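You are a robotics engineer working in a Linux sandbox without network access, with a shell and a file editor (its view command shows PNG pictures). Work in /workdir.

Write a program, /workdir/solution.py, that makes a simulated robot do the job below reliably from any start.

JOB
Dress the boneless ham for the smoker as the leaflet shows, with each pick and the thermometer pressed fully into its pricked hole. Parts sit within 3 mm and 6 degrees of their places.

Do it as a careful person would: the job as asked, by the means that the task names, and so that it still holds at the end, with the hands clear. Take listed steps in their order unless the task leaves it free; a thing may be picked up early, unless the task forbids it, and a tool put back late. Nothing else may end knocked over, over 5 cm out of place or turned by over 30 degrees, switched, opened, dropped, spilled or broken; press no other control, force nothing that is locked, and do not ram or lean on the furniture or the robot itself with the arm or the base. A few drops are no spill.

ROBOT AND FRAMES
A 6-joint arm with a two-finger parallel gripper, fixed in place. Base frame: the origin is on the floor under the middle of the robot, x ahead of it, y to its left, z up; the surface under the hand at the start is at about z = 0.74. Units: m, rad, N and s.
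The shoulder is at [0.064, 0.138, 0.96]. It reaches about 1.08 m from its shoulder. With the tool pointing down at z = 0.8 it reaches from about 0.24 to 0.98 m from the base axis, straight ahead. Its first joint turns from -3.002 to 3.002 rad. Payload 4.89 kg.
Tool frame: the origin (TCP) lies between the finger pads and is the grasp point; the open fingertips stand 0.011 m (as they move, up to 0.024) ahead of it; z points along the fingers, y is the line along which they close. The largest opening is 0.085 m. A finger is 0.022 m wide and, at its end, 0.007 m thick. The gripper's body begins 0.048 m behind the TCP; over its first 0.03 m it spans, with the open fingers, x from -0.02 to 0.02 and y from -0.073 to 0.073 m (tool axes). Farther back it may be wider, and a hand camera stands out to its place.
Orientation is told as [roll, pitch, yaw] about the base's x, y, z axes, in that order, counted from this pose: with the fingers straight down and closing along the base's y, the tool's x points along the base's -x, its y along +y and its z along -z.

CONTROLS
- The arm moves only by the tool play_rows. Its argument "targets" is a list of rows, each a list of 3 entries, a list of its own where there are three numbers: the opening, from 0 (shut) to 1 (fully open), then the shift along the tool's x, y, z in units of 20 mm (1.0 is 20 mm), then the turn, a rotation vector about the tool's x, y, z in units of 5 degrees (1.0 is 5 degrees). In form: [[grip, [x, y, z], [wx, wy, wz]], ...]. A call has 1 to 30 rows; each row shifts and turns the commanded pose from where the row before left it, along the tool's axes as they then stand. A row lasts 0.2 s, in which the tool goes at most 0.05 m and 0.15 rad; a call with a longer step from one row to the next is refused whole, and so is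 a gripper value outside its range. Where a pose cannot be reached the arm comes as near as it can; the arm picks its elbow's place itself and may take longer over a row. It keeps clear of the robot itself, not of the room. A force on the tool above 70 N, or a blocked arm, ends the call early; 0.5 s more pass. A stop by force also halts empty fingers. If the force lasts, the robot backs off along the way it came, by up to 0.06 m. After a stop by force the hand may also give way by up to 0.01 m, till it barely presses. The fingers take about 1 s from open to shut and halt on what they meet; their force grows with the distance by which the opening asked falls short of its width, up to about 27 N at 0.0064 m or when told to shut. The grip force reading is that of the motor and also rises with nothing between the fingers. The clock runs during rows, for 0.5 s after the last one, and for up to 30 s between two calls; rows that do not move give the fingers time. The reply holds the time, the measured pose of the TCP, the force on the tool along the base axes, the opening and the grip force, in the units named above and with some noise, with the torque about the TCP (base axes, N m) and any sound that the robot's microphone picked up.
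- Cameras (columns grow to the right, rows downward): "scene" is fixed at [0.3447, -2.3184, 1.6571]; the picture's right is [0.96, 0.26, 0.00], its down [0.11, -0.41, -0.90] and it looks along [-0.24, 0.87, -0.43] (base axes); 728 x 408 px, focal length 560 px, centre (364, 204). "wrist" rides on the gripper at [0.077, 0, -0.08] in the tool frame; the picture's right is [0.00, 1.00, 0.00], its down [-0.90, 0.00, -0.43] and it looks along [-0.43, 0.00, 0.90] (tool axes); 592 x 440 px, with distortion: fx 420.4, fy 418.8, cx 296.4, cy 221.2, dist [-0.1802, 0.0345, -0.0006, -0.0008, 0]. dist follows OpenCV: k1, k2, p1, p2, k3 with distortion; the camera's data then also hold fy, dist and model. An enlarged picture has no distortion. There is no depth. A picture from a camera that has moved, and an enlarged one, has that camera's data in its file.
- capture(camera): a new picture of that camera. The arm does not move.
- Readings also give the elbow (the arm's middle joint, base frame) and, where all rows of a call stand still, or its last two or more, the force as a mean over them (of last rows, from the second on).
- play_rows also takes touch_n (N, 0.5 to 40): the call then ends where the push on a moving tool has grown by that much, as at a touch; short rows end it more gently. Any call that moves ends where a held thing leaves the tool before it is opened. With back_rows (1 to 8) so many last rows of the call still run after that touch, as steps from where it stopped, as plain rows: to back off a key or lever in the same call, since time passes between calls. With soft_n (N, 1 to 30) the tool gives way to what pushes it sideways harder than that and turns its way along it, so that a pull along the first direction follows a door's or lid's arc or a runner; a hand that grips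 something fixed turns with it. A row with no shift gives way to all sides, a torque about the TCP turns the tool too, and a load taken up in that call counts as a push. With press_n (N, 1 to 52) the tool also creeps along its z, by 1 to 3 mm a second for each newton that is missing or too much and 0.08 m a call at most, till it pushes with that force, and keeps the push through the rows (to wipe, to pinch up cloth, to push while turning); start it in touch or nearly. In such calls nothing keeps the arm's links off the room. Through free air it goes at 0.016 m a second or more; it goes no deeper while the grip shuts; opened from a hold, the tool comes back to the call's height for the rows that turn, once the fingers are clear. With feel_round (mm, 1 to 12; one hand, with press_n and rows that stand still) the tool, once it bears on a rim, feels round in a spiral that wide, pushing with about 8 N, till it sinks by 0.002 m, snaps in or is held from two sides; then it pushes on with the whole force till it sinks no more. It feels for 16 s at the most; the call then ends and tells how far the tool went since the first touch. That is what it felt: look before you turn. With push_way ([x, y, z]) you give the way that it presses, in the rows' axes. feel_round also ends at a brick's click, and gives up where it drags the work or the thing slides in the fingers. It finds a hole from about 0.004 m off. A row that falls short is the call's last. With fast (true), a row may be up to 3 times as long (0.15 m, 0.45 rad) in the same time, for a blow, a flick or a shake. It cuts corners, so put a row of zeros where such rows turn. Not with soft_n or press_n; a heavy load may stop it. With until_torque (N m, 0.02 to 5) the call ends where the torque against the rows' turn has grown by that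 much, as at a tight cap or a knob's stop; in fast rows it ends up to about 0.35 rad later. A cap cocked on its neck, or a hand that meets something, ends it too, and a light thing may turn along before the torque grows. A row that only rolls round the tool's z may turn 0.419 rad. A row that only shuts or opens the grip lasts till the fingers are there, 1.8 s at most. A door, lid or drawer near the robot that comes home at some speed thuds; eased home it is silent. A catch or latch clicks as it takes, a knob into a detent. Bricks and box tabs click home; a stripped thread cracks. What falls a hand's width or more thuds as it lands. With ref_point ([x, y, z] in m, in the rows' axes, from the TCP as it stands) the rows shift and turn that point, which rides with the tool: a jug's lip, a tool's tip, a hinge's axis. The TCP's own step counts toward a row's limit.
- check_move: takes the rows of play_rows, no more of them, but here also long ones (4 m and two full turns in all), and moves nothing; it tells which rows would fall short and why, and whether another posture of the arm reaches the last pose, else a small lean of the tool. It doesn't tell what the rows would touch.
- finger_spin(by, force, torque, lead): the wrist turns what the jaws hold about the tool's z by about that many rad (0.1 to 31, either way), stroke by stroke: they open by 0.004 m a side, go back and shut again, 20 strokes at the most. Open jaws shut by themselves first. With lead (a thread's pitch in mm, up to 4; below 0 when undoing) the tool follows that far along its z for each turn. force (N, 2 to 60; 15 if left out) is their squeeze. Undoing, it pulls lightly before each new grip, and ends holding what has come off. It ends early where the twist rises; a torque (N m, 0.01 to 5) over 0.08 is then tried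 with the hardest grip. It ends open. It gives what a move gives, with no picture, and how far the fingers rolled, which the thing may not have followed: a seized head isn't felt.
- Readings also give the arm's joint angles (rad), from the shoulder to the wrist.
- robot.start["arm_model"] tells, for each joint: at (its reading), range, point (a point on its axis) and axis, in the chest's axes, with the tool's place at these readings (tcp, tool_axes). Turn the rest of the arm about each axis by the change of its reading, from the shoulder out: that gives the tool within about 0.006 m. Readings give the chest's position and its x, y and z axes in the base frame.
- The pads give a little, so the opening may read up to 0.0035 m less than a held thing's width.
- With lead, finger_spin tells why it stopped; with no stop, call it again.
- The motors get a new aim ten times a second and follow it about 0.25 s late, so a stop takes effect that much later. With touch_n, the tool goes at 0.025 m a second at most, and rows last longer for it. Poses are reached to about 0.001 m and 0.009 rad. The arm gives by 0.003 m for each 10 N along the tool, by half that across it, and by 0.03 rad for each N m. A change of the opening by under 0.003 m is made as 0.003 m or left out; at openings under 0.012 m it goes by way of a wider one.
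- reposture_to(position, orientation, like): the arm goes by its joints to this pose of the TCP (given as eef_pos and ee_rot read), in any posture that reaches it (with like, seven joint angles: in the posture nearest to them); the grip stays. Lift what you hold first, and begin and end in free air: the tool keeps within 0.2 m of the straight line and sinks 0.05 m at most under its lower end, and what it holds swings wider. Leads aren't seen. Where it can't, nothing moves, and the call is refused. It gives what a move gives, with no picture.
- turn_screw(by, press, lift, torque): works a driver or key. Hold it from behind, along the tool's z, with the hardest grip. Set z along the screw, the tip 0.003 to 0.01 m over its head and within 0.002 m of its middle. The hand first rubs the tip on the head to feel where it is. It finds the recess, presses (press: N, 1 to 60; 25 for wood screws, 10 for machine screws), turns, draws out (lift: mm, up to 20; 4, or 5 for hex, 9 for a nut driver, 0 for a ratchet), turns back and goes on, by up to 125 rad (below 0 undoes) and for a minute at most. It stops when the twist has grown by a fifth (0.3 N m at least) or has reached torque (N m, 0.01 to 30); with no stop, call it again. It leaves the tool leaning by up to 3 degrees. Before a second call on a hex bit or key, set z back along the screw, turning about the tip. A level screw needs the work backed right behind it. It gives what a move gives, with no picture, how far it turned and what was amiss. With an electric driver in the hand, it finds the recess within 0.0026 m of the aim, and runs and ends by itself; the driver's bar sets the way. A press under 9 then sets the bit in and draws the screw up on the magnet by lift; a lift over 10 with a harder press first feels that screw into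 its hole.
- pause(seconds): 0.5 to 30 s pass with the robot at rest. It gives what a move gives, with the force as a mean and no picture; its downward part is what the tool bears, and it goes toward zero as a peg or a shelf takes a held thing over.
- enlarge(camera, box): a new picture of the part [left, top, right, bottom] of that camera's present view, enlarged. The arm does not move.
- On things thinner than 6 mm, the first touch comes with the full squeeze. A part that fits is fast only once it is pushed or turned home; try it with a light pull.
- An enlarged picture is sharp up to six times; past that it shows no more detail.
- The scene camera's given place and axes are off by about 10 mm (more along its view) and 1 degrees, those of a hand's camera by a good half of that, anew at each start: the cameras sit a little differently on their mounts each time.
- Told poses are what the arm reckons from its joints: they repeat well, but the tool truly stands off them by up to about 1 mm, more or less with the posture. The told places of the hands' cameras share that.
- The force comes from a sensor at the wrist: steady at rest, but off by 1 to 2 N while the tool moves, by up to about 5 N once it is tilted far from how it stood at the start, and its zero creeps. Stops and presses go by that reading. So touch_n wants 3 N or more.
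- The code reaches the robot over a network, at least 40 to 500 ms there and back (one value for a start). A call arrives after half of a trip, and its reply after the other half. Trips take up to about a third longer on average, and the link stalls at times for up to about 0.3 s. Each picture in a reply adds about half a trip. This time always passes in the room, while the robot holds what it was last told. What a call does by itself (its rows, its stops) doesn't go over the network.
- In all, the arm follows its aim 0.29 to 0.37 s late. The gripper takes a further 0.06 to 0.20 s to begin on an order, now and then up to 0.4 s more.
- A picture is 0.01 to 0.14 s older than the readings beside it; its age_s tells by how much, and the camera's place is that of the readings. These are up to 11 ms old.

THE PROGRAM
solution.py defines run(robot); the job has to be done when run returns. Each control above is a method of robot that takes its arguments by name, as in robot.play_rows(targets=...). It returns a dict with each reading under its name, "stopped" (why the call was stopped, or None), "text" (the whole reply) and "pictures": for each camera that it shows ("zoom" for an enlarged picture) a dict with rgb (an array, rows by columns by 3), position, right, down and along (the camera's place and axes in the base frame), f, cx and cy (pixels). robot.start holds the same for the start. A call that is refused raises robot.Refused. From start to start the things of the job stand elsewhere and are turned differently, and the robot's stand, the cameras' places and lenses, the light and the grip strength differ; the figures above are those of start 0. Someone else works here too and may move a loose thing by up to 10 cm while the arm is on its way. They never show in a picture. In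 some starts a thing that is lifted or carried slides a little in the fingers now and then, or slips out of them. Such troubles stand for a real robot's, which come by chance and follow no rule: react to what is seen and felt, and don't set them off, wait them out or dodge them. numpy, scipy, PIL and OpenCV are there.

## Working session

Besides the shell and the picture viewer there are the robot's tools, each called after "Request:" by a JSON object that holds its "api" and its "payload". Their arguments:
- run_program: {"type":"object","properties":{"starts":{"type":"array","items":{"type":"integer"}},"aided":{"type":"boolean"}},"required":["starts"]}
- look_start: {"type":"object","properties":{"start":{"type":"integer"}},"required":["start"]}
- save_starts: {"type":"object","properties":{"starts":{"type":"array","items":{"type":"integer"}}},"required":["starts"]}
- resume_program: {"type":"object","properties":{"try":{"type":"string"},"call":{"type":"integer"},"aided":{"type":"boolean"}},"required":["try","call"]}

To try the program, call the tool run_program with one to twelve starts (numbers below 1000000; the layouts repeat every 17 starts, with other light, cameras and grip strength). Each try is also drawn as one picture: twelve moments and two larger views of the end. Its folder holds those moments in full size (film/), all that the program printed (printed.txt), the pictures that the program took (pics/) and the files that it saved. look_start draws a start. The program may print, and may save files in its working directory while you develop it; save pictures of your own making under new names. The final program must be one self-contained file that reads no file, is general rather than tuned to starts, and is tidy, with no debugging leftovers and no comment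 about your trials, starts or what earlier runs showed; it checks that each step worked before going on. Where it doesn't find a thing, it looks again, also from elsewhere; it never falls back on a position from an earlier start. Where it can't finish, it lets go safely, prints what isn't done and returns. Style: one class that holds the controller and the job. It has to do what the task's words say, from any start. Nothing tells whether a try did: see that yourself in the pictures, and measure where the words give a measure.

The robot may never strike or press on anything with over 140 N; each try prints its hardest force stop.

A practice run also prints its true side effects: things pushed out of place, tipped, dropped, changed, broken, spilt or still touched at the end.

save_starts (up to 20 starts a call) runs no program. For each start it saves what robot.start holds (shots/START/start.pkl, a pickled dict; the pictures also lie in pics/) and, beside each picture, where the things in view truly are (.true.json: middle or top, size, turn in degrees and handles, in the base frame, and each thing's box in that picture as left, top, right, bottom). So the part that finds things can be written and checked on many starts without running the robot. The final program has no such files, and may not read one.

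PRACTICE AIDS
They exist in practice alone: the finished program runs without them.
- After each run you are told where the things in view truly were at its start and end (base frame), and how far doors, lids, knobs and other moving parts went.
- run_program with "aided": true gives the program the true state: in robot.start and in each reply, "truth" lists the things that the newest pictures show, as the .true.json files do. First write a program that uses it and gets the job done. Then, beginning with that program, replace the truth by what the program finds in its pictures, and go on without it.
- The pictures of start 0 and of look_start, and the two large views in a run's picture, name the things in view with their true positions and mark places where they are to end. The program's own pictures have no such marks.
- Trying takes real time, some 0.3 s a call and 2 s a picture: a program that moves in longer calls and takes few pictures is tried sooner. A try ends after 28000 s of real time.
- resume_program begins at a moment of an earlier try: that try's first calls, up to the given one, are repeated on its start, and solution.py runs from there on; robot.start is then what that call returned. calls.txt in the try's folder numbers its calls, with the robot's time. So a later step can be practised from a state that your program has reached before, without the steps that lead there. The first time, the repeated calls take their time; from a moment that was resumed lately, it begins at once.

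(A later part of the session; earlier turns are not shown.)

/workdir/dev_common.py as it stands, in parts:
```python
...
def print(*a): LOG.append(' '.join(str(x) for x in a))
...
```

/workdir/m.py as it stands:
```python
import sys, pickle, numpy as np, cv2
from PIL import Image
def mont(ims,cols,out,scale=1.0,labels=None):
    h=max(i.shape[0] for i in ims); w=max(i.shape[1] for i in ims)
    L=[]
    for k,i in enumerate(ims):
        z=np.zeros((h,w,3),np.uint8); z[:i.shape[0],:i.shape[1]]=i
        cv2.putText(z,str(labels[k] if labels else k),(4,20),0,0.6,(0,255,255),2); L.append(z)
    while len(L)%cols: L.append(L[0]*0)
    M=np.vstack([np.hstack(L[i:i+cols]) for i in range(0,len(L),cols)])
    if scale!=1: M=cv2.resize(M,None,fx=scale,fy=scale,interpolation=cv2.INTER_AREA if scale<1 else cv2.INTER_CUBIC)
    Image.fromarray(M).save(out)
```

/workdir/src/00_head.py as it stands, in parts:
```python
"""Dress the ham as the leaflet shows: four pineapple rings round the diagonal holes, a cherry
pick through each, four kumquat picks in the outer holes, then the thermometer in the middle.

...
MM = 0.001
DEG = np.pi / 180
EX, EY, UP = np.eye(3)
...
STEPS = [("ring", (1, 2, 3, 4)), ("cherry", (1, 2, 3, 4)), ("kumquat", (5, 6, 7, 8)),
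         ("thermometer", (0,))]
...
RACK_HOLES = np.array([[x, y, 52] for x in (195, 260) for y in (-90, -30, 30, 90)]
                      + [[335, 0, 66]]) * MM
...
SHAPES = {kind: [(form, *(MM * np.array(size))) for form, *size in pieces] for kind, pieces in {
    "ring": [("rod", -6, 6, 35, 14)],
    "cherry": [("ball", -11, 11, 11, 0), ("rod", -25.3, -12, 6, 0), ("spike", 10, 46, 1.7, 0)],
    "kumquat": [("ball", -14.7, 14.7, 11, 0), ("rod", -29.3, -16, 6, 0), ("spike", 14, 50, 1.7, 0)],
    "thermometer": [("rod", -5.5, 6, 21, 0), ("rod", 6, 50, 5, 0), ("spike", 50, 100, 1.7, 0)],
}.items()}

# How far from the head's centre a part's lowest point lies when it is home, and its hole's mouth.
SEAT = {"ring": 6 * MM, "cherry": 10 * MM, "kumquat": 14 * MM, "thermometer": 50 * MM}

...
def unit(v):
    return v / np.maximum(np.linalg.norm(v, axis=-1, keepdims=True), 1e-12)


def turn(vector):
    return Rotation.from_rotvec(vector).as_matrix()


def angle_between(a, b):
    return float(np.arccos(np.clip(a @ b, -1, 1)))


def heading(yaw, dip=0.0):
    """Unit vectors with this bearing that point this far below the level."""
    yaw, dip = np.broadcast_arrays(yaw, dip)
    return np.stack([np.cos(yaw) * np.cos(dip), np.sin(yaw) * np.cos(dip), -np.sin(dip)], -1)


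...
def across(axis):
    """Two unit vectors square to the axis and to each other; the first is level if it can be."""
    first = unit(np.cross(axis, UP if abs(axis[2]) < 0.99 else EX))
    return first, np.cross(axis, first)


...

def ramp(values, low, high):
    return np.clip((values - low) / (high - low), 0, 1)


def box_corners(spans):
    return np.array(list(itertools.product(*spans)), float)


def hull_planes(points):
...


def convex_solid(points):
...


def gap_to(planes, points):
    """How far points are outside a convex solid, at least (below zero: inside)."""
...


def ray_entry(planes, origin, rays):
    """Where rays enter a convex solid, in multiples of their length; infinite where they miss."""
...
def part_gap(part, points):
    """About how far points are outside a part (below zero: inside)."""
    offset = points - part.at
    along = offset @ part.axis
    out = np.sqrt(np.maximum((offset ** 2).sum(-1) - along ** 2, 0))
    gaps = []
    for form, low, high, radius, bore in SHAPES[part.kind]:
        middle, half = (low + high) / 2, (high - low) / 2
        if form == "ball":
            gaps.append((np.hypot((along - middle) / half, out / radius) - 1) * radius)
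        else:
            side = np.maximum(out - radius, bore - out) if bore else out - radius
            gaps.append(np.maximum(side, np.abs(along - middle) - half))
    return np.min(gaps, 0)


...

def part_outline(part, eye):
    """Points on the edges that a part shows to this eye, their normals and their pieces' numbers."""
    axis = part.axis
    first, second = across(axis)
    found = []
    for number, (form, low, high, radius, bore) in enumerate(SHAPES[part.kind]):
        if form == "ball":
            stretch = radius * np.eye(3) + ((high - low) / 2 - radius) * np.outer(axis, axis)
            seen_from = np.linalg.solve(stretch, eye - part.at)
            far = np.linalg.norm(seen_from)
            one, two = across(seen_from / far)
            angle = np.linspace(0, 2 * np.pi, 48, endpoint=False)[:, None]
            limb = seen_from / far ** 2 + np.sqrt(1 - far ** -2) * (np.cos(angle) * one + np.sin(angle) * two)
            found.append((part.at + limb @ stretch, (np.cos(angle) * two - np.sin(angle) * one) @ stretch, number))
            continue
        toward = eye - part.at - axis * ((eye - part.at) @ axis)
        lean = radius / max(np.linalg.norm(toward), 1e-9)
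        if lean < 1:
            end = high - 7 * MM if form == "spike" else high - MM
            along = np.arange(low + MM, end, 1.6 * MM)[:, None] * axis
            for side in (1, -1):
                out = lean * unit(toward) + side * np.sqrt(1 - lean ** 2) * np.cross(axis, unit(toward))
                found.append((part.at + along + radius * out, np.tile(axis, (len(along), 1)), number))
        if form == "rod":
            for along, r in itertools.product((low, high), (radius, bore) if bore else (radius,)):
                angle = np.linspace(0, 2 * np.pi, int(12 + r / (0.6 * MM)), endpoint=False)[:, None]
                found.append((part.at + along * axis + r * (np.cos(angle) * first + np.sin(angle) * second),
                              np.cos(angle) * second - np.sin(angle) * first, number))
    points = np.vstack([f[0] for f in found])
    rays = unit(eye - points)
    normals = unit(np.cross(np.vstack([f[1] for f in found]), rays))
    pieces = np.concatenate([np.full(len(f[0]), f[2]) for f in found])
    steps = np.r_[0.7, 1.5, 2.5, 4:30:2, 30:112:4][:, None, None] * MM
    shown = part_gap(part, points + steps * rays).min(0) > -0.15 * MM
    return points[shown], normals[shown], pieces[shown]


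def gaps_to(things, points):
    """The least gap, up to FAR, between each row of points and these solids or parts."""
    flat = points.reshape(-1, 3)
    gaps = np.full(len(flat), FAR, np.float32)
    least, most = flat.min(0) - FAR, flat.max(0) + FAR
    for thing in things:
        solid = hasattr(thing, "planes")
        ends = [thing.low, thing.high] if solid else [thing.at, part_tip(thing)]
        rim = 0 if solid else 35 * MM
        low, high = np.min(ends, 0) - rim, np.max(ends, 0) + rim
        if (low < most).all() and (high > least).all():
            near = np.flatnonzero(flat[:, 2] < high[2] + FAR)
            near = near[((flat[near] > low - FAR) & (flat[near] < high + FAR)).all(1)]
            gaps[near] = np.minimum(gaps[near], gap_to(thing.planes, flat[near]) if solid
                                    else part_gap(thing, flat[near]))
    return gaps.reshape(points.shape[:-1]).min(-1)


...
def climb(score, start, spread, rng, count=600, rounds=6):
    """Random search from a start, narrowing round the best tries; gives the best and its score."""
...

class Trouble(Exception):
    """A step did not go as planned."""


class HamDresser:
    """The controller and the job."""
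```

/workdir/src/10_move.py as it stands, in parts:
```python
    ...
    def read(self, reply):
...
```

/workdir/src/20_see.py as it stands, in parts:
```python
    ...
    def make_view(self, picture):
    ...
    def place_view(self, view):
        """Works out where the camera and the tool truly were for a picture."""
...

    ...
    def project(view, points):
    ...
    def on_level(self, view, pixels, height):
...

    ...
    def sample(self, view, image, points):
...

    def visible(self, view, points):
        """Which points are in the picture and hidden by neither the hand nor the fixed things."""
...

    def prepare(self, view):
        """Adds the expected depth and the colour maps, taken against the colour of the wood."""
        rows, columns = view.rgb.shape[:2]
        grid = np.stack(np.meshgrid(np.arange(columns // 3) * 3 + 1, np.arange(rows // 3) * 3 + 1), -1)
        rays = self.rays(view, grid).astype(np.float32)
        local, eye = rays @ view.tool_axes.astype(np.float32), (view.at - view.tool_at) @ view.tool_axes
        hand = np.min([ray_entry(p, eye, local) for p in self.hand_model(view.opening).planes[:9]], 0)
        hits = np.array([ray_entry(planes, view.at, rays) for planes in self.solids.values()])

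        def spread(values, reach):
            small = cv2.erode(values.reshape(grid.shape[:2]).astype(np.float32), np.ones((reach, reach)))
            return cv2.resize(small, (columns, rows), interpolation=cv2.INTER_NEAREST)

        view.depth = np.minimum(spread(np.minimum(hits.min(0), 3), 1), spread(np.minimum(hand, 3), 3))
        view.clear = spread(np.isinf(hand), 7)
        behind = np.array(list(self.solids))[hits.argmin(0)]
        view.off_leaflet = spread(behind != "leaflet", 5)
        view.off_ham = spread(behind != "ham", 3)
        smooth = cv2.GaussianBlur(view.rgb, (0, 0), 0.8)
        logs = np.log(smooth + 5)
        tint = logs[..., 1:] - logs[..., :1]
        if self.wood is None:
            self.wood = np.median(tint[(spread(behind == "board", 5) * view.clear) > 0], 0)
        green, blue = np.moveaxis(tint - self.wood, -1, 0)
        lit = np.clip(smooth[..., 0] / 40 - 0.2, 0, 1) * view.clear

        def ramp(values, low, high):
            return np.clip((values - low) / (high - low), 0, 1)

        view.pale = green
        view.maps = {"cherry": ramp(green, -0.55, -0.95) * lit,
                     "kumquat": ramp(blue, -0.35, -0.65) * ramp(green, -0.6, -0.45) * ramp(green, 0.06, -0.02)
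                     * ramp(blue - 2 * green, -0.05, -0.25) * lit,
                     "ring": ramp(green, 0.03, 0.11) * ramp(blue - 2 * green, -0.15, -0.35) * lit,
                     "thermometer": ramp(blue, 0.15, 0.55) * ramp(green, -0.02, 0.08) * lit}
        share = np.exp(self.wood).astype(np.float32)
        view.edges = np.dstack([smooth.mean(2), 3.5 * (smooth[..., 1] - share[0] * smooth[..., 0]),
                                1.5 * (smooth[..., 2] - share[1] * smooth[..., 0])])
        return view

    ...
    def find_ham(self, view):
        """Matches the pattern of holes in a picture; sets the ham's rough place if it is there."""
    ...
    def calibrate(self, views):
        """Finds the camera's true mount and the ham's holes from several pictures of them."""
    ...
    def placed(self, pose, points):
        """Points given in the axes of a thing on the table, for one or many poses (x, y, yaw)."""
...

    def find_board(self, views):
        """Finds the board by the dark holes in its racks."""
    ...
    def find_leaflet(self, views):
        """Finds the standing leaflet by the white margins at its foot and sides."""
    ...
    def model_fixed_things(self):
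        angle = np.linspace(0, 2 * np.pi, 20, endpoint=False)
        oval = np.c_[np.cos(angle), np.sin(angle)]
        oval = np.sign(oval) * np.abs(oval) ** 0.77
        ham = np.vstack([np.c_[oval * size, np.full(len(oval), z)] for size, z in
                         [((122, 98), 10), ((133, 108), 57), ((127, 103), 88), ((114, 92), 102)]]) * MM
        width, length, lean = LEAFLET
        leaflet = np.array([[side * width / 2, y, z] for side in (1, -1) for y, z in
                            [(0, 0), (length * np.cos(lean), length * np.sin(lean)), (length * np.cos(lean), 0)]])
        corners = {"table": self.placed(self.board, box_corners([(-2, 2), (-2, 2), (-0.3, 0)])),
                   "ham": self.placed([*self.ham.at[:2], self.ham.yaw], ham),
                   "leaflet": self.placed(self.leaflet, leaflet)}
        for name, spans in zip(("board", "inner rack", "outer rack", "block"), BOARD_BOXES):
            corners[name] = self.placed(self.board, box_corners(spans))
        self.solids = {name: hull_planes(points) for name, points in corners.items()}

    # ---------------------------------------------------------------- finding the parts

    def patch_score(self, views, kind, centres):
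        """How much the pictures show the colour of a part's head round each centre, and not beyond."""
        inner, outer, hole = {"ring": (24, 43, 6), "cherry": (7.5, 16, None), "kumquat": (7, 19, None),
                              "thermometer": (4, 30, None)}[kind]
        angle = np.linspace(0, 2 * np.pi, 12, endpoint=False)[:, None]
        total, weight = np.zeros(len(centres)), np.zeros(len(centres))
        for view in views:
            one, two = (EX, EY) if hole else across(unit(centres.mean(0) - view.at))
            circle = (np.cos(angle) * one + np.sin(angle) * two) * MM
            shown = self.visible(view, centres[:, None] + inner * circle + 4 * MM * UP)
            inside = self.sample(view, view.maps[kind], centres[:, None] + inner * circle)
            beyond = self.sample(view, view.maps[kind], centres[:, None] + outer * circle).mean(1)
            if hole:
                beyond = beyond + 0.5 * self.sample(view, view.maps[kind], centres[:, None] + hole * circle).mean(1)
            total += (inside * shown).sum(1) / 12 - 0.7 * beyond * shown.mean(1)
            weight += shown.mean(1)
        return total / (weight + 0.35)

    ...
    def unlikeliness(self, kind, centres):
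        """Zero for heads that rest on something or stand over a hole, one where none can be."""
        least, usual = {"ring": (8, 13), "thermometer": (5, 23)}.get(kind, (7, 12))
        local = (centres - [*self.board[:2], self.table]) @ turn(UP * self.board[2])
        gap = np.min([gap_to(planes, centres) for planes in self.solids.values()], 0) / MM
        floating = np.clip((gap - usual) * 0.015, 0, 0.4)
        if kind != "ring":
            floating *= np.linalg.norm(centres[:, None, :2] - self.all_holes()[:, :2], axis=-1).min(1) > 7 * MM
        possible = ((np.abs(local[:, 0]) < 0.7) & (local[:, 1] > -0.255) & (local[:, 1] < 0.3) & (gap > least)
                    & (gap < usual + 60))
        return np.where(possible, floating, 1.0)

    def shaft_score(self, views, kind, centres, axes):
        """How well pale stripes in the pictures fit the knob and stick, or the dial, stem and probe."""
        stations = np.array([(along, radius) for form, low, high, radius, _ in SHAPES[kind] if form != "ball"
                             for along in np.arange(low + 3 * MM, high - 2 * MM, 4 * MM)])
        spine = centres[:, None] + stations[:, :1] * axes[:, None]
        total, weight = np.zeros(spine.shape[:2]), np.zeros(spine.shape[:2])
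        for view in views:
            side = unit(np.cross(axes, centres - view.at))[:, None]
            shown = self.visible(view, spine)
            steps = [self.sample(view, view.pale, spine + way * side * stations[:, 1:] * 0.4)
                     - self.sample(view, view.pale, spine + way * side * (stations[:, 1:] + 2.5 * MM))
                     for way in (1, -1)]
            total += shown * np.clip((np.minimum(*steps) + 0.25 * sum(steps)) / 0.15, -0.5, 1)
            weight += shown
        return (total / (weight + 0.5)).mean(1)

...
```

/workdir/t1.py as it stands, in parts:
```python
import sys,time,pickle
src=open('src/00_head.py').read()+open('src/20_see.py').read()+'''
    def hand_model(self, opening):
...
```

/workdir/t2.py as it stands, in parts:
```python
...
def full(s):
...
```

View /workdir/start0/pics/000_scene.png

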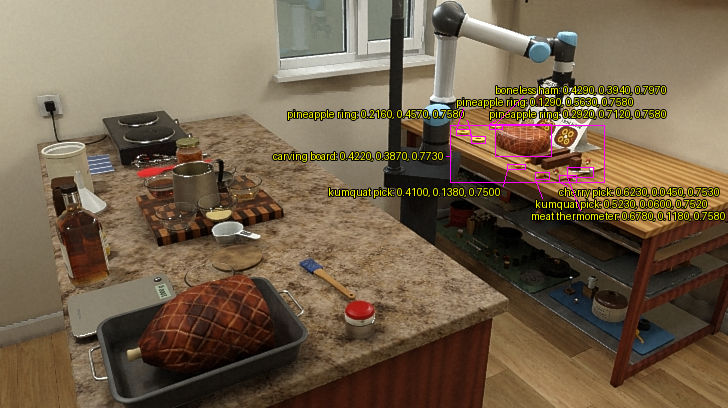

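View /workdir/start0/pics/000_wrist.png

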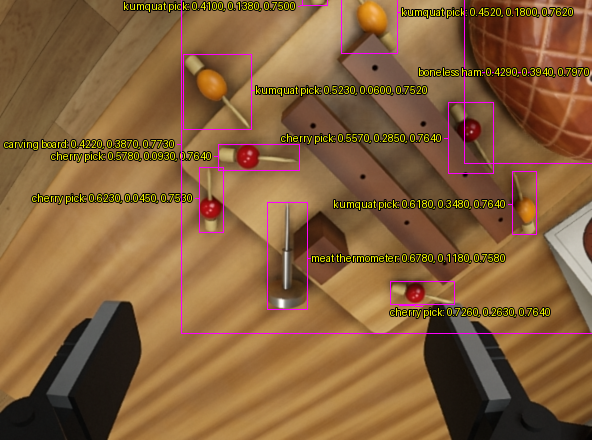

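```bash
cd /workdir; cp -r src tmp/src_old; python - <<'EOF'
import re
s=open('src/20_see.py').read()
s=s.replace("hits = np.array([ray_entry(planes, view.at, rays) for planes in self.solids.values()])",
            "hits = np.array([ray_entry(solid.planes, view.at, rays) for solid in self.solids.values()])")
a=s.index("\n        def ramp(values, low, high):"); b=s.index("        share = np.exp(self.wood)")
s=s[:a]+'''        yellow = ramp(np.maximum(2 * green, 3 * green) - blue, 0.15, 0.35) * ramp(green, -0.6, -0.45) * lit
        view.pale = green
        view.maps = {"ring": yellow, "kumquat": yellow * (1 - 0.6 * ramp(green, 0.03, 0.11)),
                     "cherry": ramp(green, -0.55, -0.95) * lit,
                     "thermometer": ramp(blue, 0.15, 0.55) * ramp(green, -0.02, 0.08) * lit}
'''+s[b:]
s=s.replace('''        view.off_ham = spread(behind != "ham", 3)\n''','')
s=s.replace('''                   "leaflet": self.placed(self.leaflet, leaflet)}
''','''                   "leaflet": self.placed(self.leaflet, leaflet),
                   "stand": self.arm.pivot + box_corners([(-0.1, 0.1), (-0.1, 0.1), (-0.9, -0.05)])}
''')
s=s.replace("self.solids = {name: hull_planes(points) for","self.solids = {name: convex_solid(points) for")
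a=s.index("    # ---------------------------------------------------------------- finding the parts")
open('src/20_see.py','w').write(s[:a].rstrip()+"\n")
EOF
cat > src/25_parts.py <<'EOF'

    # ---------------------------------------------------------------- finding the parts

    def patch_score(self, views, kind, centres):
        """How much the pictures show the colour of a part's head round each centre, and not beyond."""
        inner, outer, hole = {"ring": (25, 45, 4), "cherry": (7.5, 16, None), "kumquat": (7, 19, None),
                              "thermometer": (4, 30, None)}[kind]
        angle = np.linspace(0, 2 * np.pi, 12, endpoint=False)[:, None]
        total, weight = np.zeros(len(centres)), np.zeros(len(centres))
        for view in views:
            one, two = (EX, EY) if hole else across(unit(centres.mean(0) - view.at))
            circle = (np.cos(angle) * one + np.sin(angle) * two) * MM
            shown = self.visible(view, centres[:, None] + inner * circle + 4 * MM * UP)
            inside = self.sample(view, view.maps[kind], centres[:, None] + inner * circle)
            beyond = self.sample(view, view.maps[kind], centres[:, None] + outer * circle).mean(1)
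            if hole:
                beyond = beyond + 0.5 * self.sample(view, view.maps[kind], centres[:, None] + hole * circle).mean(1)
            total += (inside * shown).sum(1) / 12 - 0.7 * beyond * shown.mean(1)
            weight += shown.mean(1)
        return total / (weight + 0.35)

    def all_holes(self):
        return np.vstack([self.holes, self.placed(self.board, RACK_HOLES)])

    def unlikeliness(self, kind, centres):
        """Zero for heads that rest on something or stand over a hole, one where none can be."""
        least, usual = {"ring": (2, 9), "thermometer": (5, 23)}.get(kind, (7, 12))
        local = (centres - [*self.board[:2], self.table]) @ turn(UP * self.board[2])
        gap = np.min([gap_to(solid.planes, centres) for solid in self.solids.values()]
                     + [part_gap(part, centres) + 3 * MM for part in self.home.values()], 0) / MM
        floating = np.clip((gap - usual) * 0.015, 0, 0.4)
        if kind != "ring":
            floating *= np.linalg.norm(centres[:, None, :2] - self.all_holes()[:, :2], axis=-1).min(1) > 7 * MM
        possible = ((np.abs(local[:, 0]) < 0.7) & (local[:, 1] > -0.265) & (local[:, 1] < 0.3) & (gap > least)
                    & (gap < usual + 60))
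        return np.where(possible, floating, 1.0)

    def find_heads(self, views, kind):
        """Likely centres of rings, fruit or dials with their scores, best first."""
        size = {"ring": 35, "thermometer": 8}.get(kind, 10) * MM
        heights = self.table + np.arange(4, 200, 2) * MM

        def score(centres):
            return self.patch_score(views, kind, centres) - self.unlikeliness(kind, centres)

        seeds = []
        for view in views:
            radius = size * view.focal[0] / (view.at[2] - self.table)
            blobs = cv2.GaussianBlur(view.maps[kind] * view.off_leaflet, (0, 0),
                                     radius * (0.75 if kind == "ring" else 0.5))
            blobs += np.linspace(0, 1e-3, blobs.size, dtype=np.float32).reshape(blobs.shape)
            peaks = np.argwhere((blobs == cv2.dilate(blobs, np.ones((int(radius) | 1,) * 2))) & (blobs > 0.2))
            peaks = peaks[np.argsort(-blobs[tuple(peaks.T)])[:14]]
            for ray in self.rays(view, peaks[:, ::-1]) if len(peaks) else []:
                centres = view.at + ray * ((heights - view.at[2]) / min(ray[2], -0.05))[:, None]
                centres = centres[self.unlikeliness(kind, centres) < 1]
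                if len(centres):
                    scores = score(centres)
                    seeds.append((centres[scores.argmax()], scores.max()))
        found = [climb(score, at, [size / 4] * 3, self.rng, 100, 4) for at, _ in spaced(seeds, 0.15, 0.7 * size)[:12]]
        return spaced(found, 0.3, (0.9 if kind == "ring" else 1.6) * size)

    def ring_score(self, views, centres, axes):
        """How well rings at these poses lie within the yellow of the pictures."""
        angle = np.linspace(0, 2 * np.pi, 16, endpoint=False)[:, None, None]
        first = unit(np.cross(axes, across(axes[0])[0]))
        circle = np.cos(angle) * first + np.sin(angle) * np.cross(axes, first)
        points = centres + np.concatenate([radius * circle + along * axes for radius, along in
                                           MM * np.array([(33.5, -5), (33.5, 4), (16, -5), (16, 4), (25, 0)])])
        total, weight = np.zeros(len(centres)), np.zeros(len(centres))
        for view in views:
            shown = self.visible(view, points)
            total += (shown * self.sample(view, view.maps["ring"], points)).mean(0)
            weight += shown.mean(0)
        return total / (weight + 0.05)

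    def shaft_score(self, views, kind, centres, axes):
        """How well pale stripes in the pictures fit the knob and stick, or the dial, stem and probe."""
        stations = [(along, radius) for form, low, high, radius, _ in SHAPES[kind] if form != "ball"
                    for along in np.arange(low + 3 * MM, high - 3 * MM, 4 * MM)]
        *_, length, radius, _ = SHAPES[kind][-1]
        stations = np.array(stations + [(length + 0.5 * MM, radius), (length + 3 * MM, radius)])
        spine = centres[:, None] + stations[:, :1] * axes[:, None]
        total, weight = np.zeros(spine.shape[:2]), np.zeros(spine.shape[:2])
        for view in views:
            side = unit(np.cross(axes, centres - view.at))[:, None]
            shown = self.visible(view, spine)
            steps = [self.sample(view, view.pale, spine + way * side * stations[:, 1:] * 0.4)
                     - self.sample(view, view.pale, spine + way * side * (stations[:, 1:] + 2.5 * MM))
                     for way in (1, -1)]
            total += shown * np.clip((np.minimum(*steps) + 0.25 * sum(steps)) / 0.15, -0.5, 1)
            weight += shown
        stripes = total / (weight + 0.5)
        return (stripes[:, :-2].sum(1) - np.maximum(stripes[:, -2:], 0).sum(1)) / (len(stations) - 2)

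    def find_edges(self, view, part, span):
        """Points on a part's outline with their normals, and how far off and how clear the edge is at each."""
        points, normals = part_outline(part, view.at)
        shown = self.visible(view, points + span * normals) & self.visible(view, points - span * normals)
        points, normals = points[shown], normals[shown]
        pixel = self.project(view, part.at)[1] / view.focal[0]
        width = max(span, 2 * pixel)
        offsets = np.arange(-int(width / pixel * 2) - 1, int(width / pixel * 2) + 2) * pixel / 2
        colours = self.sample(view, view.edges, points[:, None] + offsets[:, None] * normals[:, None])
        slope = (np.linalg.norm(colours[:, 2:] - colours[:, :-2], axis=-1)
                 / (colours[..., 0].mean(1, keepdims=True) + 25))
        peak = (slope[:, 1:-1] >= slope[:, :-2]) & (slope[:, 1:-1] >= slope[:, 2:])
        best = (peak * np.sqrt(slope[:, 1:-1]) * np.exp(-0.7 * (offsets[2:-2] / width) ** 2)).argmax(1)
        before, top, after = (slope[np.arange(len(best)), best + k] for k in range(3))
        fraction = np.clip((after - before) / (4 * top - 2 * after - 2 * before + 1e-9), -1, 1)
        return (points, normals, offsets[best + 2] + fraction * pixel / 2,
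                np.clip(top / 0.06 - 0.3, 0, 1) * peak.any(1), np.full(len(points), pixel + 0.2 * MM))

    def fit_edges(self, views, guess, reach=3 * MM, slack=10 * MM, jaws=None):
        """The part moved onto its edges in the pictures, with the share of them that fits as its quality.

        A part between the jaws is squashed along their line, so its width there is left free.
        """
        part = Record(kind=guess.kind, at=guess.at, axis=guess.axis, quality=0.0)
        prior = np.diag(np.array([slack] * 3 + [slack / 0.04] * 2 + [0.1]) ** -2.0)
        for span in np.r_[reach, reach, reach * 0.6, reach * 0.6, [1.0 * MM] * 3]:
            found = [self.find_edges(view, part, span) for view in views]
            if sum(len(edges[0]) for edges in found) < 20:
                return part
            points, normals, misses, weights, noise = (np.concatenate(x) for x in zip(*found))
            first, second = across(part.axis)
            lever = np.cross(points - part.at, normals)
            squash = 0 * misses if jaws is None else ((points - part.at) @ jaws) * (normals @ jaws)
            rows, misses = np.c_[normals, lever @ first, lever @ second, squash] / noise[:, None], misses / noise
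            back = np.cross(part.axis, guess.axis)
            pull = prior @ np.r_[guess.at - part.at, back @ first, back @ second, 0]
            step = np.zeros(6)
            for scale in span / MM * np.array([1.2, 0.7, 0.5]):
                trust = weights / (1 + ((misses - rows @ step) / scale) ** 2) ** 2
                step = np.linalg.solve(rows.T * trust @ rows + prior, rows.T * trust @ misses + pull)
            part.at, part.axis = part.at + step[:3], turn(step[3] * first + step[4] * second) @ part.axis
        part.quality = float(np.mean(weights * (np.abs(misses - rows @ step) < 0.8)))
        return part

    def pose_guesses(self, views, kind, centre):
        """Rough poses of the part whose head is near this centre."""
        if kind == "ring":
            def score(x):
                return self.ring_score(views, x[:, :3], unit(np.c_[x[:, 3:], -np.ones(len(x))]))

            poses = [climb(score, [*centre, 0, 0], [4 * MM] * 3 + [lean] * 2, self.rng, 200)[0] for lean in (0.1, 0.6)]
            return [(centre, -UP)] + [(x[:3], unit(np.r_[x[3:], -1])) for x in poses]
        guesses = []
        yaw, dip = box_corners([np.arange(0, 360, 3) * DEG, np.arange(-51, 60, 6) * DEG]).T
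        scores = self.shaft_score(views, kind, np.tile(centre, (len(yaw), 1)), heading(yaw, dip))
        slack, tries, count, rounds = (6 * MM, 3, 500, 6) if kind == "thermometer" else (MM, 2, 150, 3)
        for _ in range(tries):
            best = scores.argmax()
            x, _ = climb(lambda x: self.shaft_score(views, kind, x[:, :3], heading(x[:, 3], x[:, 4])),
                         [*centre, yaw[best], dip[best]], [slack] * 3 + [4 * DEG, 5 * DEG], self.rng, count, rounds)
            guesses.append((x[:3] if kind == "thermometer" else centre, heading(*x[3:])))
            scores[np.cos(yaw - yaw[best]) > 0.94] = -1
        for hole in self.all_holes():
            if np.linalg.norm((centre - hole)[:2]) < 6 * MM + 2 * slack and centre[2] > hole[2]:
                guesses.append((np.r_[hole[:2], centre[2]], -UP))
        return guesses

    def fit_part(self, views, kind, centre):
        """The best fitting pose of the part whose head is near this centre."""
        round_about = centre + 8 * MM * UP + box_corners([(-0.02, 0, 0.02), (-0.02, 0, 0.02), (0,)])
        views = sorted((view for view in views if self.visible(view, round_about).any()),
                       key=lambda view: np.linalg.norm(view.at - centre))[:5]
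        fits = [self.fit_edges(views, Record(kind=kind, at=at, axis=axis))
                for at, axis in self.pose_guesses(views, kind, centre)]
        for part in fits:
            pose = part.at[None], part.axis[None]
            if kind == "ring":
                bonus = self.ring_score(views, *pose)[0] - 0.5
            else:
                bonus = 0.35 if part.axis[2] < -0.95 else 0.5 * self.shaft_score(views, kind, *pose)[0]
            part.merit = part.quality + bonus
        return max(fits, key=lambda part: part.merit)

    def find_parts(self, views, within=lambda at: True):
        """The parts that these pictures show and that are not yet home."""
        parts = []
        for kind, holes in STEPS:
            wanted = sum((kind, hole) not in self.home for hole in holes)
            found = []
            for at, score in self.find_heads(views, kind) if wanted else []:
                others = [*self.home.values(), *parts, *found]
                if len(found) < wanted + 2 and within(at) and not any(overlaps(other, kind, at) for other in others):
                    part = self.fit_part(views, kind, at)
                    part.merit += 0.5 * score
                    if part.merit > 0.7 and not any(overlaps(other, kind, part.at) for other in others):
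                        found.append(part)
            parts += sorted(found, key=lambda part: -part.merit)[:wanted]
        return parts
EOF
python - <<'EOF'
s=open('/workdir/src/00_head.py').read()
a=s.index("def part_outline"); b=s.index("def gaps_to")
s=s[:a]+'''def part_outline(part, eye):
    """Points on the edges that a part shows to this eye, and their normals."""
    axis = part.axis
    first, second = across(axis)
    toward = eye - part.at - axis * ((eye - part.at) @ axis)
    found = []
    for form, low, high, radius, bore in SHAPES[part.kind]:
        if form == "ball":
            stretch = radius * np.eye(3) + ((high - low) / 2 - radius) * np.outer(axis, axis)
            seen_from = np.linalg.solve(stretch, eye - part.at)
            far = np.linalg.norm(seen_from)
            one, two = across(seen_from / far)
            angle = np.linspace(0, 2 * np.pi, 48, endpoint=False)[:, None]
            limb = seen_from / far ** 2 + np.sqrt(1 - far ** -2) * (np.cos(angle) * one + np.sin(angle) * two)
            found.append((limb @ stretch, (np.cos(angle) * two - np.sin(angle) * one) @ stretch))
            continue
        lean = radius / max(np.linalg.norm(toward), 1e-9)
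        for side in (1, -1) if lean < 1 else ():
            out = lean * unit(toward) + side * np.sqrt(1 - lean ** 2) * np.cross(axis, unit(toward))
            along = np.arange(low + MM, high - (POINT if form == "spike" else MM), 1.6 * MM)[:, None]
            found.append((along * axis + radius * out, np.tile(axis, (len(along), 1))))
            if form == "spike":
                share = np.linspace(0.3, 0.85, 6)[:, None]
                found.append((high * axis + share * (radius * out - POINT * axis),
                              np.tile(POINT * axis - radius * out, (len(share), 1))))
        if form == "rod":
            for along, r in itertools.product((low, high), (radius, bore) if bore else (radius,)):
                angle = np.linspace(0, 2 * np.pi, int(12 + r / (0.6 * MM)), endpoint=False)[:, None]
                found.append((along * axis + r * (np.cos(angle) * first + np.sin(angle) * second),
                              np.cos(angle) * second - np.sin(angle) * first))
    offsets, tangents = (np.vstack(x) for x in zip(*found))
    points = part.at + offsets
    rays = unit(eye - points)
    steps = np.r_[0.7, 1.5, 2.5, 4:30:2, 30:112:4][:, None, None] * MM
    shown = part_gap(part, points + steps * rays).min(0) > -0.15 * MM
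    return points[shown], unit(np.cross(tangents, rays))[shown]


def overlaps(part, kind, centre):
    """Whether a head of this kind at this centre would be the same thing as the part, or inside it."""
    if part.kind == kind:
        return np.linalg.norm(part.at - centre) < {"ring": 10, "thermometer": 40}.get(kind, 15) * MM
    return kind != "ring" and part_gap(part, centre) < 2 * MM


'''+s[b:]
s=s.replace('''            side = np.maximum(out - radius, bore - out) if bore else out - radius
''','''            if form == "spike":
                radius = radius * np.minimum((high - along) / POINT, 1)
            side = np.maximum(out - radius, bore - out) if bore else out - radius
''')
s=s.replace('''}.items()}

''','''}.items()}
POINT = 6 * MM

''',1)
s=s.replace('''class Trouble''','''def spaced(scored, least, apart):
    """The (place, score) pairs over a least score, best first, without those close to a better one."""
    kept = []
    for at, score in sorted(scored, key=lambda pair: -pair[1]):
        if score > least and all(np.linalg.norm(at - other) > apart for other, _ in kept):
            kept.append((at, score))
    return kept


class Trouble''')
open('/workdir/src/00_head.py','w').write(s)
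EOF
cat > h.py <<'EOF'
import sys,pickle,time,os
os.system('cd /workdir; cat src/*.py > tmp/lib%d.py; mv tmp/lib%d.py lib.py'%(os.getpid(),os.getpid()))
from lib import *
from m import mont
np.set_printoptions(precision=1,suppress=True,linewidth=200)
START=pickle.load(open('shots/1/start.pkl','rb'))
def load(run,nc=13):
    L=pickle.load(open(f'runs/{run}/log.pkl','rb'))
    h=HamDresser(Record(start=START)); V=[]
    for e in L:
        h.at,h.axes,h.opening=e['p'],e['R'],(0.085 if e.get('w') is None else e['w']); V.append(h.make_view(e['pic']))
    h.find_ham(V[0]); h.calibrate(V[:nc]); [h.place_view(v) for v in V]; h.find_board(V[5:nc]); h.find_leaflet(V[5:nc]); h.model_fixed_things(); h.prepare(V[min(9,nc-1)])
    for v in V: h.prepare(v)
    return h,L,V
OFF={'ring':0,'cherry':.01,'kumquat':.01,'thermometer':.047}
def terr(p,T):
    c=p.at+p.axis*OFF[p.kind]; T=[t for t in T if p.kind in t['name']]
    if not T: return np.ones(3),0,None
    t=min(T,key=lambda t:np.linalg.norm(t['centre']-c))
    return (c-t['centre'])*1000, angle_between(p.axis,-UP)/DEG-t['tilt'], t
def draw(h,view,parts,centre=None,half=70,scale=3):
    im=cv2.resize(view.rgb.astype(np.uint8),None,fx=scale,fy=scale,interpolation=cv2.INTER_CUBIC)
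    for p,col in zip(parts,[(0,255,255),(255,0,255)]*19):
        P,_=part_outline(p,view.at)
        for u in (h.project(view,P)[0]+0.5)*scale: cv2.circle(im,(int(u[0]),int(u[1])),1 if scale>2 else 0,col,-1)
    if centre is None: return im
    u=h.project(view,centre)[0]*scale; x,y=int(u[0]),int(u[1]); r=int(half*scale)
    return im[max(y-r,0):max(y+r,1),max(x-r,0):max(x+r,1)]
EOF
cat > t7.py <<'EOF'
from h import *
for s in map(int,sys.argv[1:]):
    h,L,V=load(f'007_start{s}'); t=time.time()
    T=list({tuple(t['centre']):t for e in L[:13] for t in e['truth']}.values())
    P=h.find_parts(V[5:13]); print('start',s,len(P),'time',round(time.time()-t,1),'merits',np.array([p.merit*10 for p in P]))
    pickle.dump(P,open(f'tmp/parts{s}.pkl','wb'))
    for p in P:
        e,dt,t=terr(p,T)
        if np.linalg.norm(e)>1.5 or abs(dt)>3: print('   ',p.kind,e,round(dt),t['tilt'],round(p.quality,2),round(p.merit,2))
EOF
export OMP_NUM_THREADS=1; (python t7.py 1 2 4 5 8 > tmp/o1 2>&1 & python t7.py 9 10 11 13 14 > tmp/o2 2>&1; wait); cat tmp/o1 tmp/o2
```

```text
start 1 13 time 5.2 merits [16.9 16.8 16.8 16.5 15.8 15.7 15.1 12.  16.2 16.  15.4 14.9 13. ]
    ring [-0.5 -0.7 -2. ] 3 0 0.78 1.69
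    ring [-0.7 -0.6 -1.1] 5 0 0.77 1.68
    ring [-0.4 -0.4 -2.7] -1 17 0.78 1.68
    ring [-1.1 -1.1 -2.4] 2 0 0.8 1.65
    cherry [ 0.4 -0.8  1.2] 2 101 0.74 1.58
    cherry [ 0.3 -0.2 -0.5] 4 101 0.72 1.57
    cherry [-0.2  0.6  3.3] 14 101 0.59 1.2
    kumquat [-0.5 -0.4 -0.1] 4 92 0.77 1.49
    thermometer [5.4 0.1 1.5] -5 78 0.46 1.3
start 2 13 time 6.0 merits [16.6 16.5 15.9 15.2 15.7 15.3 15.  13.8 17.3 17.  16.7 11.6 13.5]
    ring [-0.2 -0.6 -2.3] 2 0 0.78 1.66
    ring [ 0.4 -1.  -2.5] 3 0 0.75 1.65
    ring [-0.1 -0.1 -1.5] 3 0 0.67 1.59
    cherry [1.6 0.4 1.1] 2 101 0.7 1.53
    cherry [-0.3 -0.6  0.1] 3 101 0.67 1.5
    cherry [ 1.2 -1.1  1.8] 2 101 0.69 1.38
    kumquat [0.5 0.1 1.4] 4 92 0.89 1.73
    kumquat [ 0.1 -0.9 -1.6] -7 92 0.64 1.16
    thermometer [-2.1 -2.1  2.4] -2 83 0.5 1.35
start 4 13 time 8.4 merits [17.1 17.  16.8 15.4 15.5 14.9 13.5 13.1 16.3 16.1 15.3 15.  14. ]
    ring [-0.1  1.2 -0.9] 2 0 0.78 1.68
    cherry [ 0.9 -1.1  2.2] 2 101 0.66 1.49
    cherry [0.  1.7 1.6] 0 102 0.64 1.35
    cherry [1.2 0.6 2.2] 6 101 0.59 1.31
    kumquat [1.  0.9 1.3] 2 99 0.83 1.63
    kumquat [ 1.  -0.2  1.4] -5 99 0.79 1.61
    kumquat [1.1 0.9 1.9] 2 93 0.8 1.5
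    thermometer [0.9 1.4 0.4] 1 85 0.57 1.4
start 5 13 time 5.6 merits [17.1 16.2 16.  16.  16.8 15.9 15.8 15.6 17.2 16.  15.2 14.1 14.1]
    ring [ 0.6  0.3 -0.3] 3 0 0.77 1.71
    ring [ 0.5 -0.2 -1.4] -2 19 0.78 1.62
    cherry [ 1.1 -0.4  1.5] 2 101 0.78 1.68
    cherry [1.2 0.1 0.3] 4 101 0.72 1.56
    kumquat [ 0.3 -0.9  3.2] -4 92 0.74 1.52
    kumquat [ 0.4 -0.2 -1.4] -4 76 0.77 1.41
    thermometer [-0.1  1.   2.7] 1 85 0.58 1.41
start 8 13 time 6.7 merits [17.3 16.5 16.2 15.7 16.3 16.1 14.8 13.8 17.2 15.9 15.3 14.9 12.2]
    ring [-0.4  1.  -3.5] 4 0 0.82 1.73
    ring [-0.4  0.6 -1.7] 1 0 0.72 1.62
    cherry [-0.6  0.7 -0.3] 3 101 0.73 1.48
    cherry [-0.2  1.6 -0.3] 2 101 0.67 1.38
    kumquat [-0.4  1.   0.1] 3 99 0.83 1.59
    thermometer [ 2.5  7.6 -0. ] -3 85 0.42 1.22
start 9 13 time 6.9 merits [16.9 16.7 15.9 14.8 16.1 15.9 15.9 15.  16.8 16.5 16.5 13.4 13.3]
    ring [-0.6 -0.4 -4.3] 0 20 0.87 1.69
    ring [ 0.3  0.1 -1.7] 2 0 0.69 1.59
    cherry [ 0.4 -1.1  2. ] 3 101 0.71 1.61
    cherry [-0.9 -1.4  1.4] 1 103 0.76 1.59
    cherry [-0.6  0.3  1.5] 3 101 0.78 1.5
    kumquat [0.1 0.6 2.3] -10 92 0.64 1.34
    thermometer [ 4.1 -0.3  2.6] -5 78 0.43 1.33
start 10 13 time 6.3 merits [17.6 17.4 16.9 16.3 17.2 16.3 15.5 13.8 17.6 16.7 16.5 10.8 14.5]
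    ring [ 0.   0.1 -4.2] 3 0 0.83 1.76
    ring [ 1.5  1.2 -3.1] 1 0 0.76 1.69
    ring [ 1.5 -0.4 -2.9] 5 0 0.7 1.63
    cherry [ 0.8 -2.3 -1.5] -1 101 0.8 1.63
    cherry [ 0.9 -2.1 -2.5] -3 101 0.76 1.55
    kumquat [ 1.1 -1.  -0.6] 4 99 0.88 1.67
    kumquat [ 1.2 -1.6 -1. ] -3 99 0.8 1.65
    kumquat [-2.5  5.3  6.9] 33 99 0.45 1.08
    thermometer [ 0.3 -1.6 -1.3] 1 85 0.61 1.45
start 11 13 time 7.3 merits [16.7 16.  15.7 15.3 16.2 16.1 15.7 15.2 16.8 15.  12.8 11.4 13.8]
    ring [ 0.6  0.3 -1.7] 3 0 0.77 1.67
    ring [-0.7 -0.3 -2. ] 2 0 0.68 1.53
    cherry [ 0.8 -0.7  1.1] 1 101 0.71 1.62
    cherry [-1.   0.5  1.6] 0 101 0.73 1.61
    cherry [-0.5 -0.7  1.3] 1 101 0.74 1.57
    kumquat [6.2 0.4 1.1] 1 92 0.52 1.28
    kumquat [ 4.  -2.5 -3.8] -20 99 0.44 1.14
    thermometer [ 0.1 -0.1  2.3] 0 86 0.62 1.38
start 13 13 time 8.4 merits [17.3 17.3 17.1 16.1 16.8 16.5 16.2 14.7 16.7 15.4 14.9  9.2 13.5]
    ring [-1.  -0.1 -1.3] 0 20 0.8 1.73
    ring [-0.9  0.7 -1.4] 3 0 0.8 1.73
    ring [-1.   0.9 -1.2] 4 0 0.77 1.71
    ring [-1.2  1.2  0.4] 2 19 0.72 1.61
    cherry [0.5 1.3 0.8] 0 101 0.77 1.68
    cherry [-1.8  1.1  2.7] 5 101 0.72 1.47
    kumquat [-0.6  1.5  0. ] 2 99 0.89 1.67
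    kumquat [-0.   1.7 -1.9] -9 92 0.74 1.49
    kumquat [ 0.3  0.7 -1.4] -2 99 0.51 0.92
    thermometer [1.5 0.2 4.2] -8 77 0.48 1.35
start 14 13 time 7.2 merits [18.1 17.5 16.5 16.1 16.4 16.4 14.6 14.4 17.7 17.2 16.4 14.  12.7]
    ring [-0.1 -1.6 -5.1] 3 0 0.91 1.81
    ring [-1.1 -2.4 -5. ] 1 0 0.85 1.75
    ring [-0.5 -2.  -2.1] 5 0 0.73 1.65
    ring [-1.6 -3.7 -3.2] 2 0 0.72 1.61
    cherry [-1.1 -1.6 -1.8] 3 103 0.83 1.64
    cherry [-1.2 -1.5 -0.9] 2 101 0.79 1.46
    cherry [-2.1 -0.8  0.3] -2 73 0.63 1.44
    kumquat [-1.6 -2.  -1.2] 1 99 0.88 1.77
    kumquat [-1.3 -1.7 -0.9] 1 99 0.86 1.72
    kumquat [-1.4 -0.6 -0.8] 2 99 0.82 1.64
    kumquat [-2.5 -0.2  1.2] 8 76 0.68 1.4
    thermometer [ 0.7 -5.3  0.1] -5 71 0.44 1.27
```

```bash
cd /workdir; cat > t8.py <<'EOF'
from h import *
ims=[]
for s in map(int,sys.argv[2:]):
    h,L,V=load(f'007_start{s}'); t=time.time()
    out=[]
    for i in (13,15,17):
        W=V[i:i+2]; T=list({tuple(t['centre']):t for e in L[i:i+2] for t in e['truth']}.values())
        c=h.on_level(W[0],[W[0].centre],h.table+0.02)[0]
        P=h.find_parts(W,lambda at:np.linalg.norm(at-c)<0.11)
        for p in P:
            e,dt,t=terr(p,T); 
            if np.linalg.norm(e)>1.3 or abs(dt)>3:
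                out.append(f'   {p.kind[:4]} {e} {dt:.0f} {t and t["tilt"]} q{p.quality:.2f} m{p.merit:.2f} d{np.linalg.norm(p.at-c)*1000:.0f}')
                if np.linalg.norm(e)>2.5: ims+= [draw(h,w,[p],p.at+p.axis*OFF[p.kind],90,1.5) for w in W]
            else: out.append('ok')
    print('start',s,'table',round(h.table*1000,1),'ok',out.count('ok')); print('\n'.join(o for o in out if o!='ok'))
if ims: mont(ims[:24],6,sys.argv[1])
EOF
export OMP_NUM_THREADS=1; (python t8.py tmp/a.png 1 2 4 5 8 > tmp/o1 2>&1 & python t8.py tmp/b.png 9 10 11 13 14 > tmp/o2 2>&1; wait); cat tmp/o1 tmp/o2
```

```text
start 1 table 739.9 ok 2
   cher [ 0.5  0.6 -1.6] 4 101 q0.76 m1.55 d67
   ring [-0.9 -0.7 -1.3] -1 17 q0.78 m1.68 d42
start 2 table 740.0 ok 1
   kumq [-10.5   3.1  10.1] 49 92 q0.45 m0.98 d78
   ther [-0.7 -0.1  1.1] 4 83 q0.66 m1.43 d46
   cher [ 0.7 -0.1 -1.5] -3 101 q0.79 m1.56 d53
   ring [-0.  -0.7 -1.7] 1 0 q0.71 m1.61 d104
   ring [-0.3 -0.  -2.2] 2 0 q0.68 m1.57 d43
start 4 table 740.9 ok 2
   cher [ 0.8  0.3 -0.2] -5 101 q0.74 m1.38 d102
   kumq [  7.6 -10.8  -2.6] -30 99 q0.29 m0.86 d101
   ther [-0.2 -4.6 21.6] 63 85 q0.39 m0.92 d28
start 5 table 740.7 ok 3
   cher [ 1.3 -0.9  0.1] 4 101 q0.72 m1.54 d104
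   ther [ 6.6  1.7 12.6] 1 85 q0.45 m1.11 d80
   ther [-6.3 -1.  37. ] 42 85 q0.43 m1.13 d117
start 8 table 740.0 ok 2
   ther [-0.6  0.   1.6] -0 85 q0.43 m1.22 d88
   kumq [-0.1  0.2 -0.1] -22 99 q0.58 m0.98 d32
   ring [ 0.1  0.3 -1.6] 3 0 q0.59 m1.49 d42
start 9 table 740.4 ok 4
   kumq [-3.2 -2.8 13.8] 34 92 q0.50 m1.07 d48
   ther [-168.1   31.6   46.7] 79 78 q0.23 m0.76 d107
start 10 table 740.4 ok 2
   cher [ 1.2 -0.9  0.3] 1 101 q0.77 m1.52 d83
   ther [ 4.5 -0.1 -3.9] 37 85 q0.44 m1.06 d79
   cher [ 1.1  0.  -2.4] -2 101 q0.74 m1.41 d15
start 11 table 740.1 ok 4
   ring [-0.  -0.2 -1.2] 4 0 q0.66 m1.56 d44
start 13 table 740.7 ok 1
   cher [0.2 1.3 0.8] 1 101 q0.83 m1.65 d63
   cher [-0.5  1.3  1.3] 1 74 q0.77 m1.60 d88
   kumq [-0.7  1.2  1.3] 6 92 q0.67 m1.48 d52
   ther [-0.6  1.7 -1. ] 1 77 q0.53 m1.34 d58
   cher [-0.4  1.3  1. ] 1 74 q0.78 m1.59 d64
   kumq [-0.7  1.   1.1] 1 92 q0.71 m1.42 d32
   ther [-12.8   5.7  58. ] 59 77 q0.30 m0.93 d104
start 14 table 739.4 ok 1
   ther [-0.6  0.4 -2. ] 1 71 q0.61 m1.39 d55
   cher [-1.2 -1.8 -0.5] 3 103 q0.73 m1.49 d85
   cher [-1.  -1.1 -0.9] -2 101 q0.78 m1.38 d49
   ring [-0.  -1.2 -3. ] 0 0 q0.74 m1.64 d101
   ring [-0.3 -1.2 -2.8] 3 0 q0.64 m1.52 d39
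```

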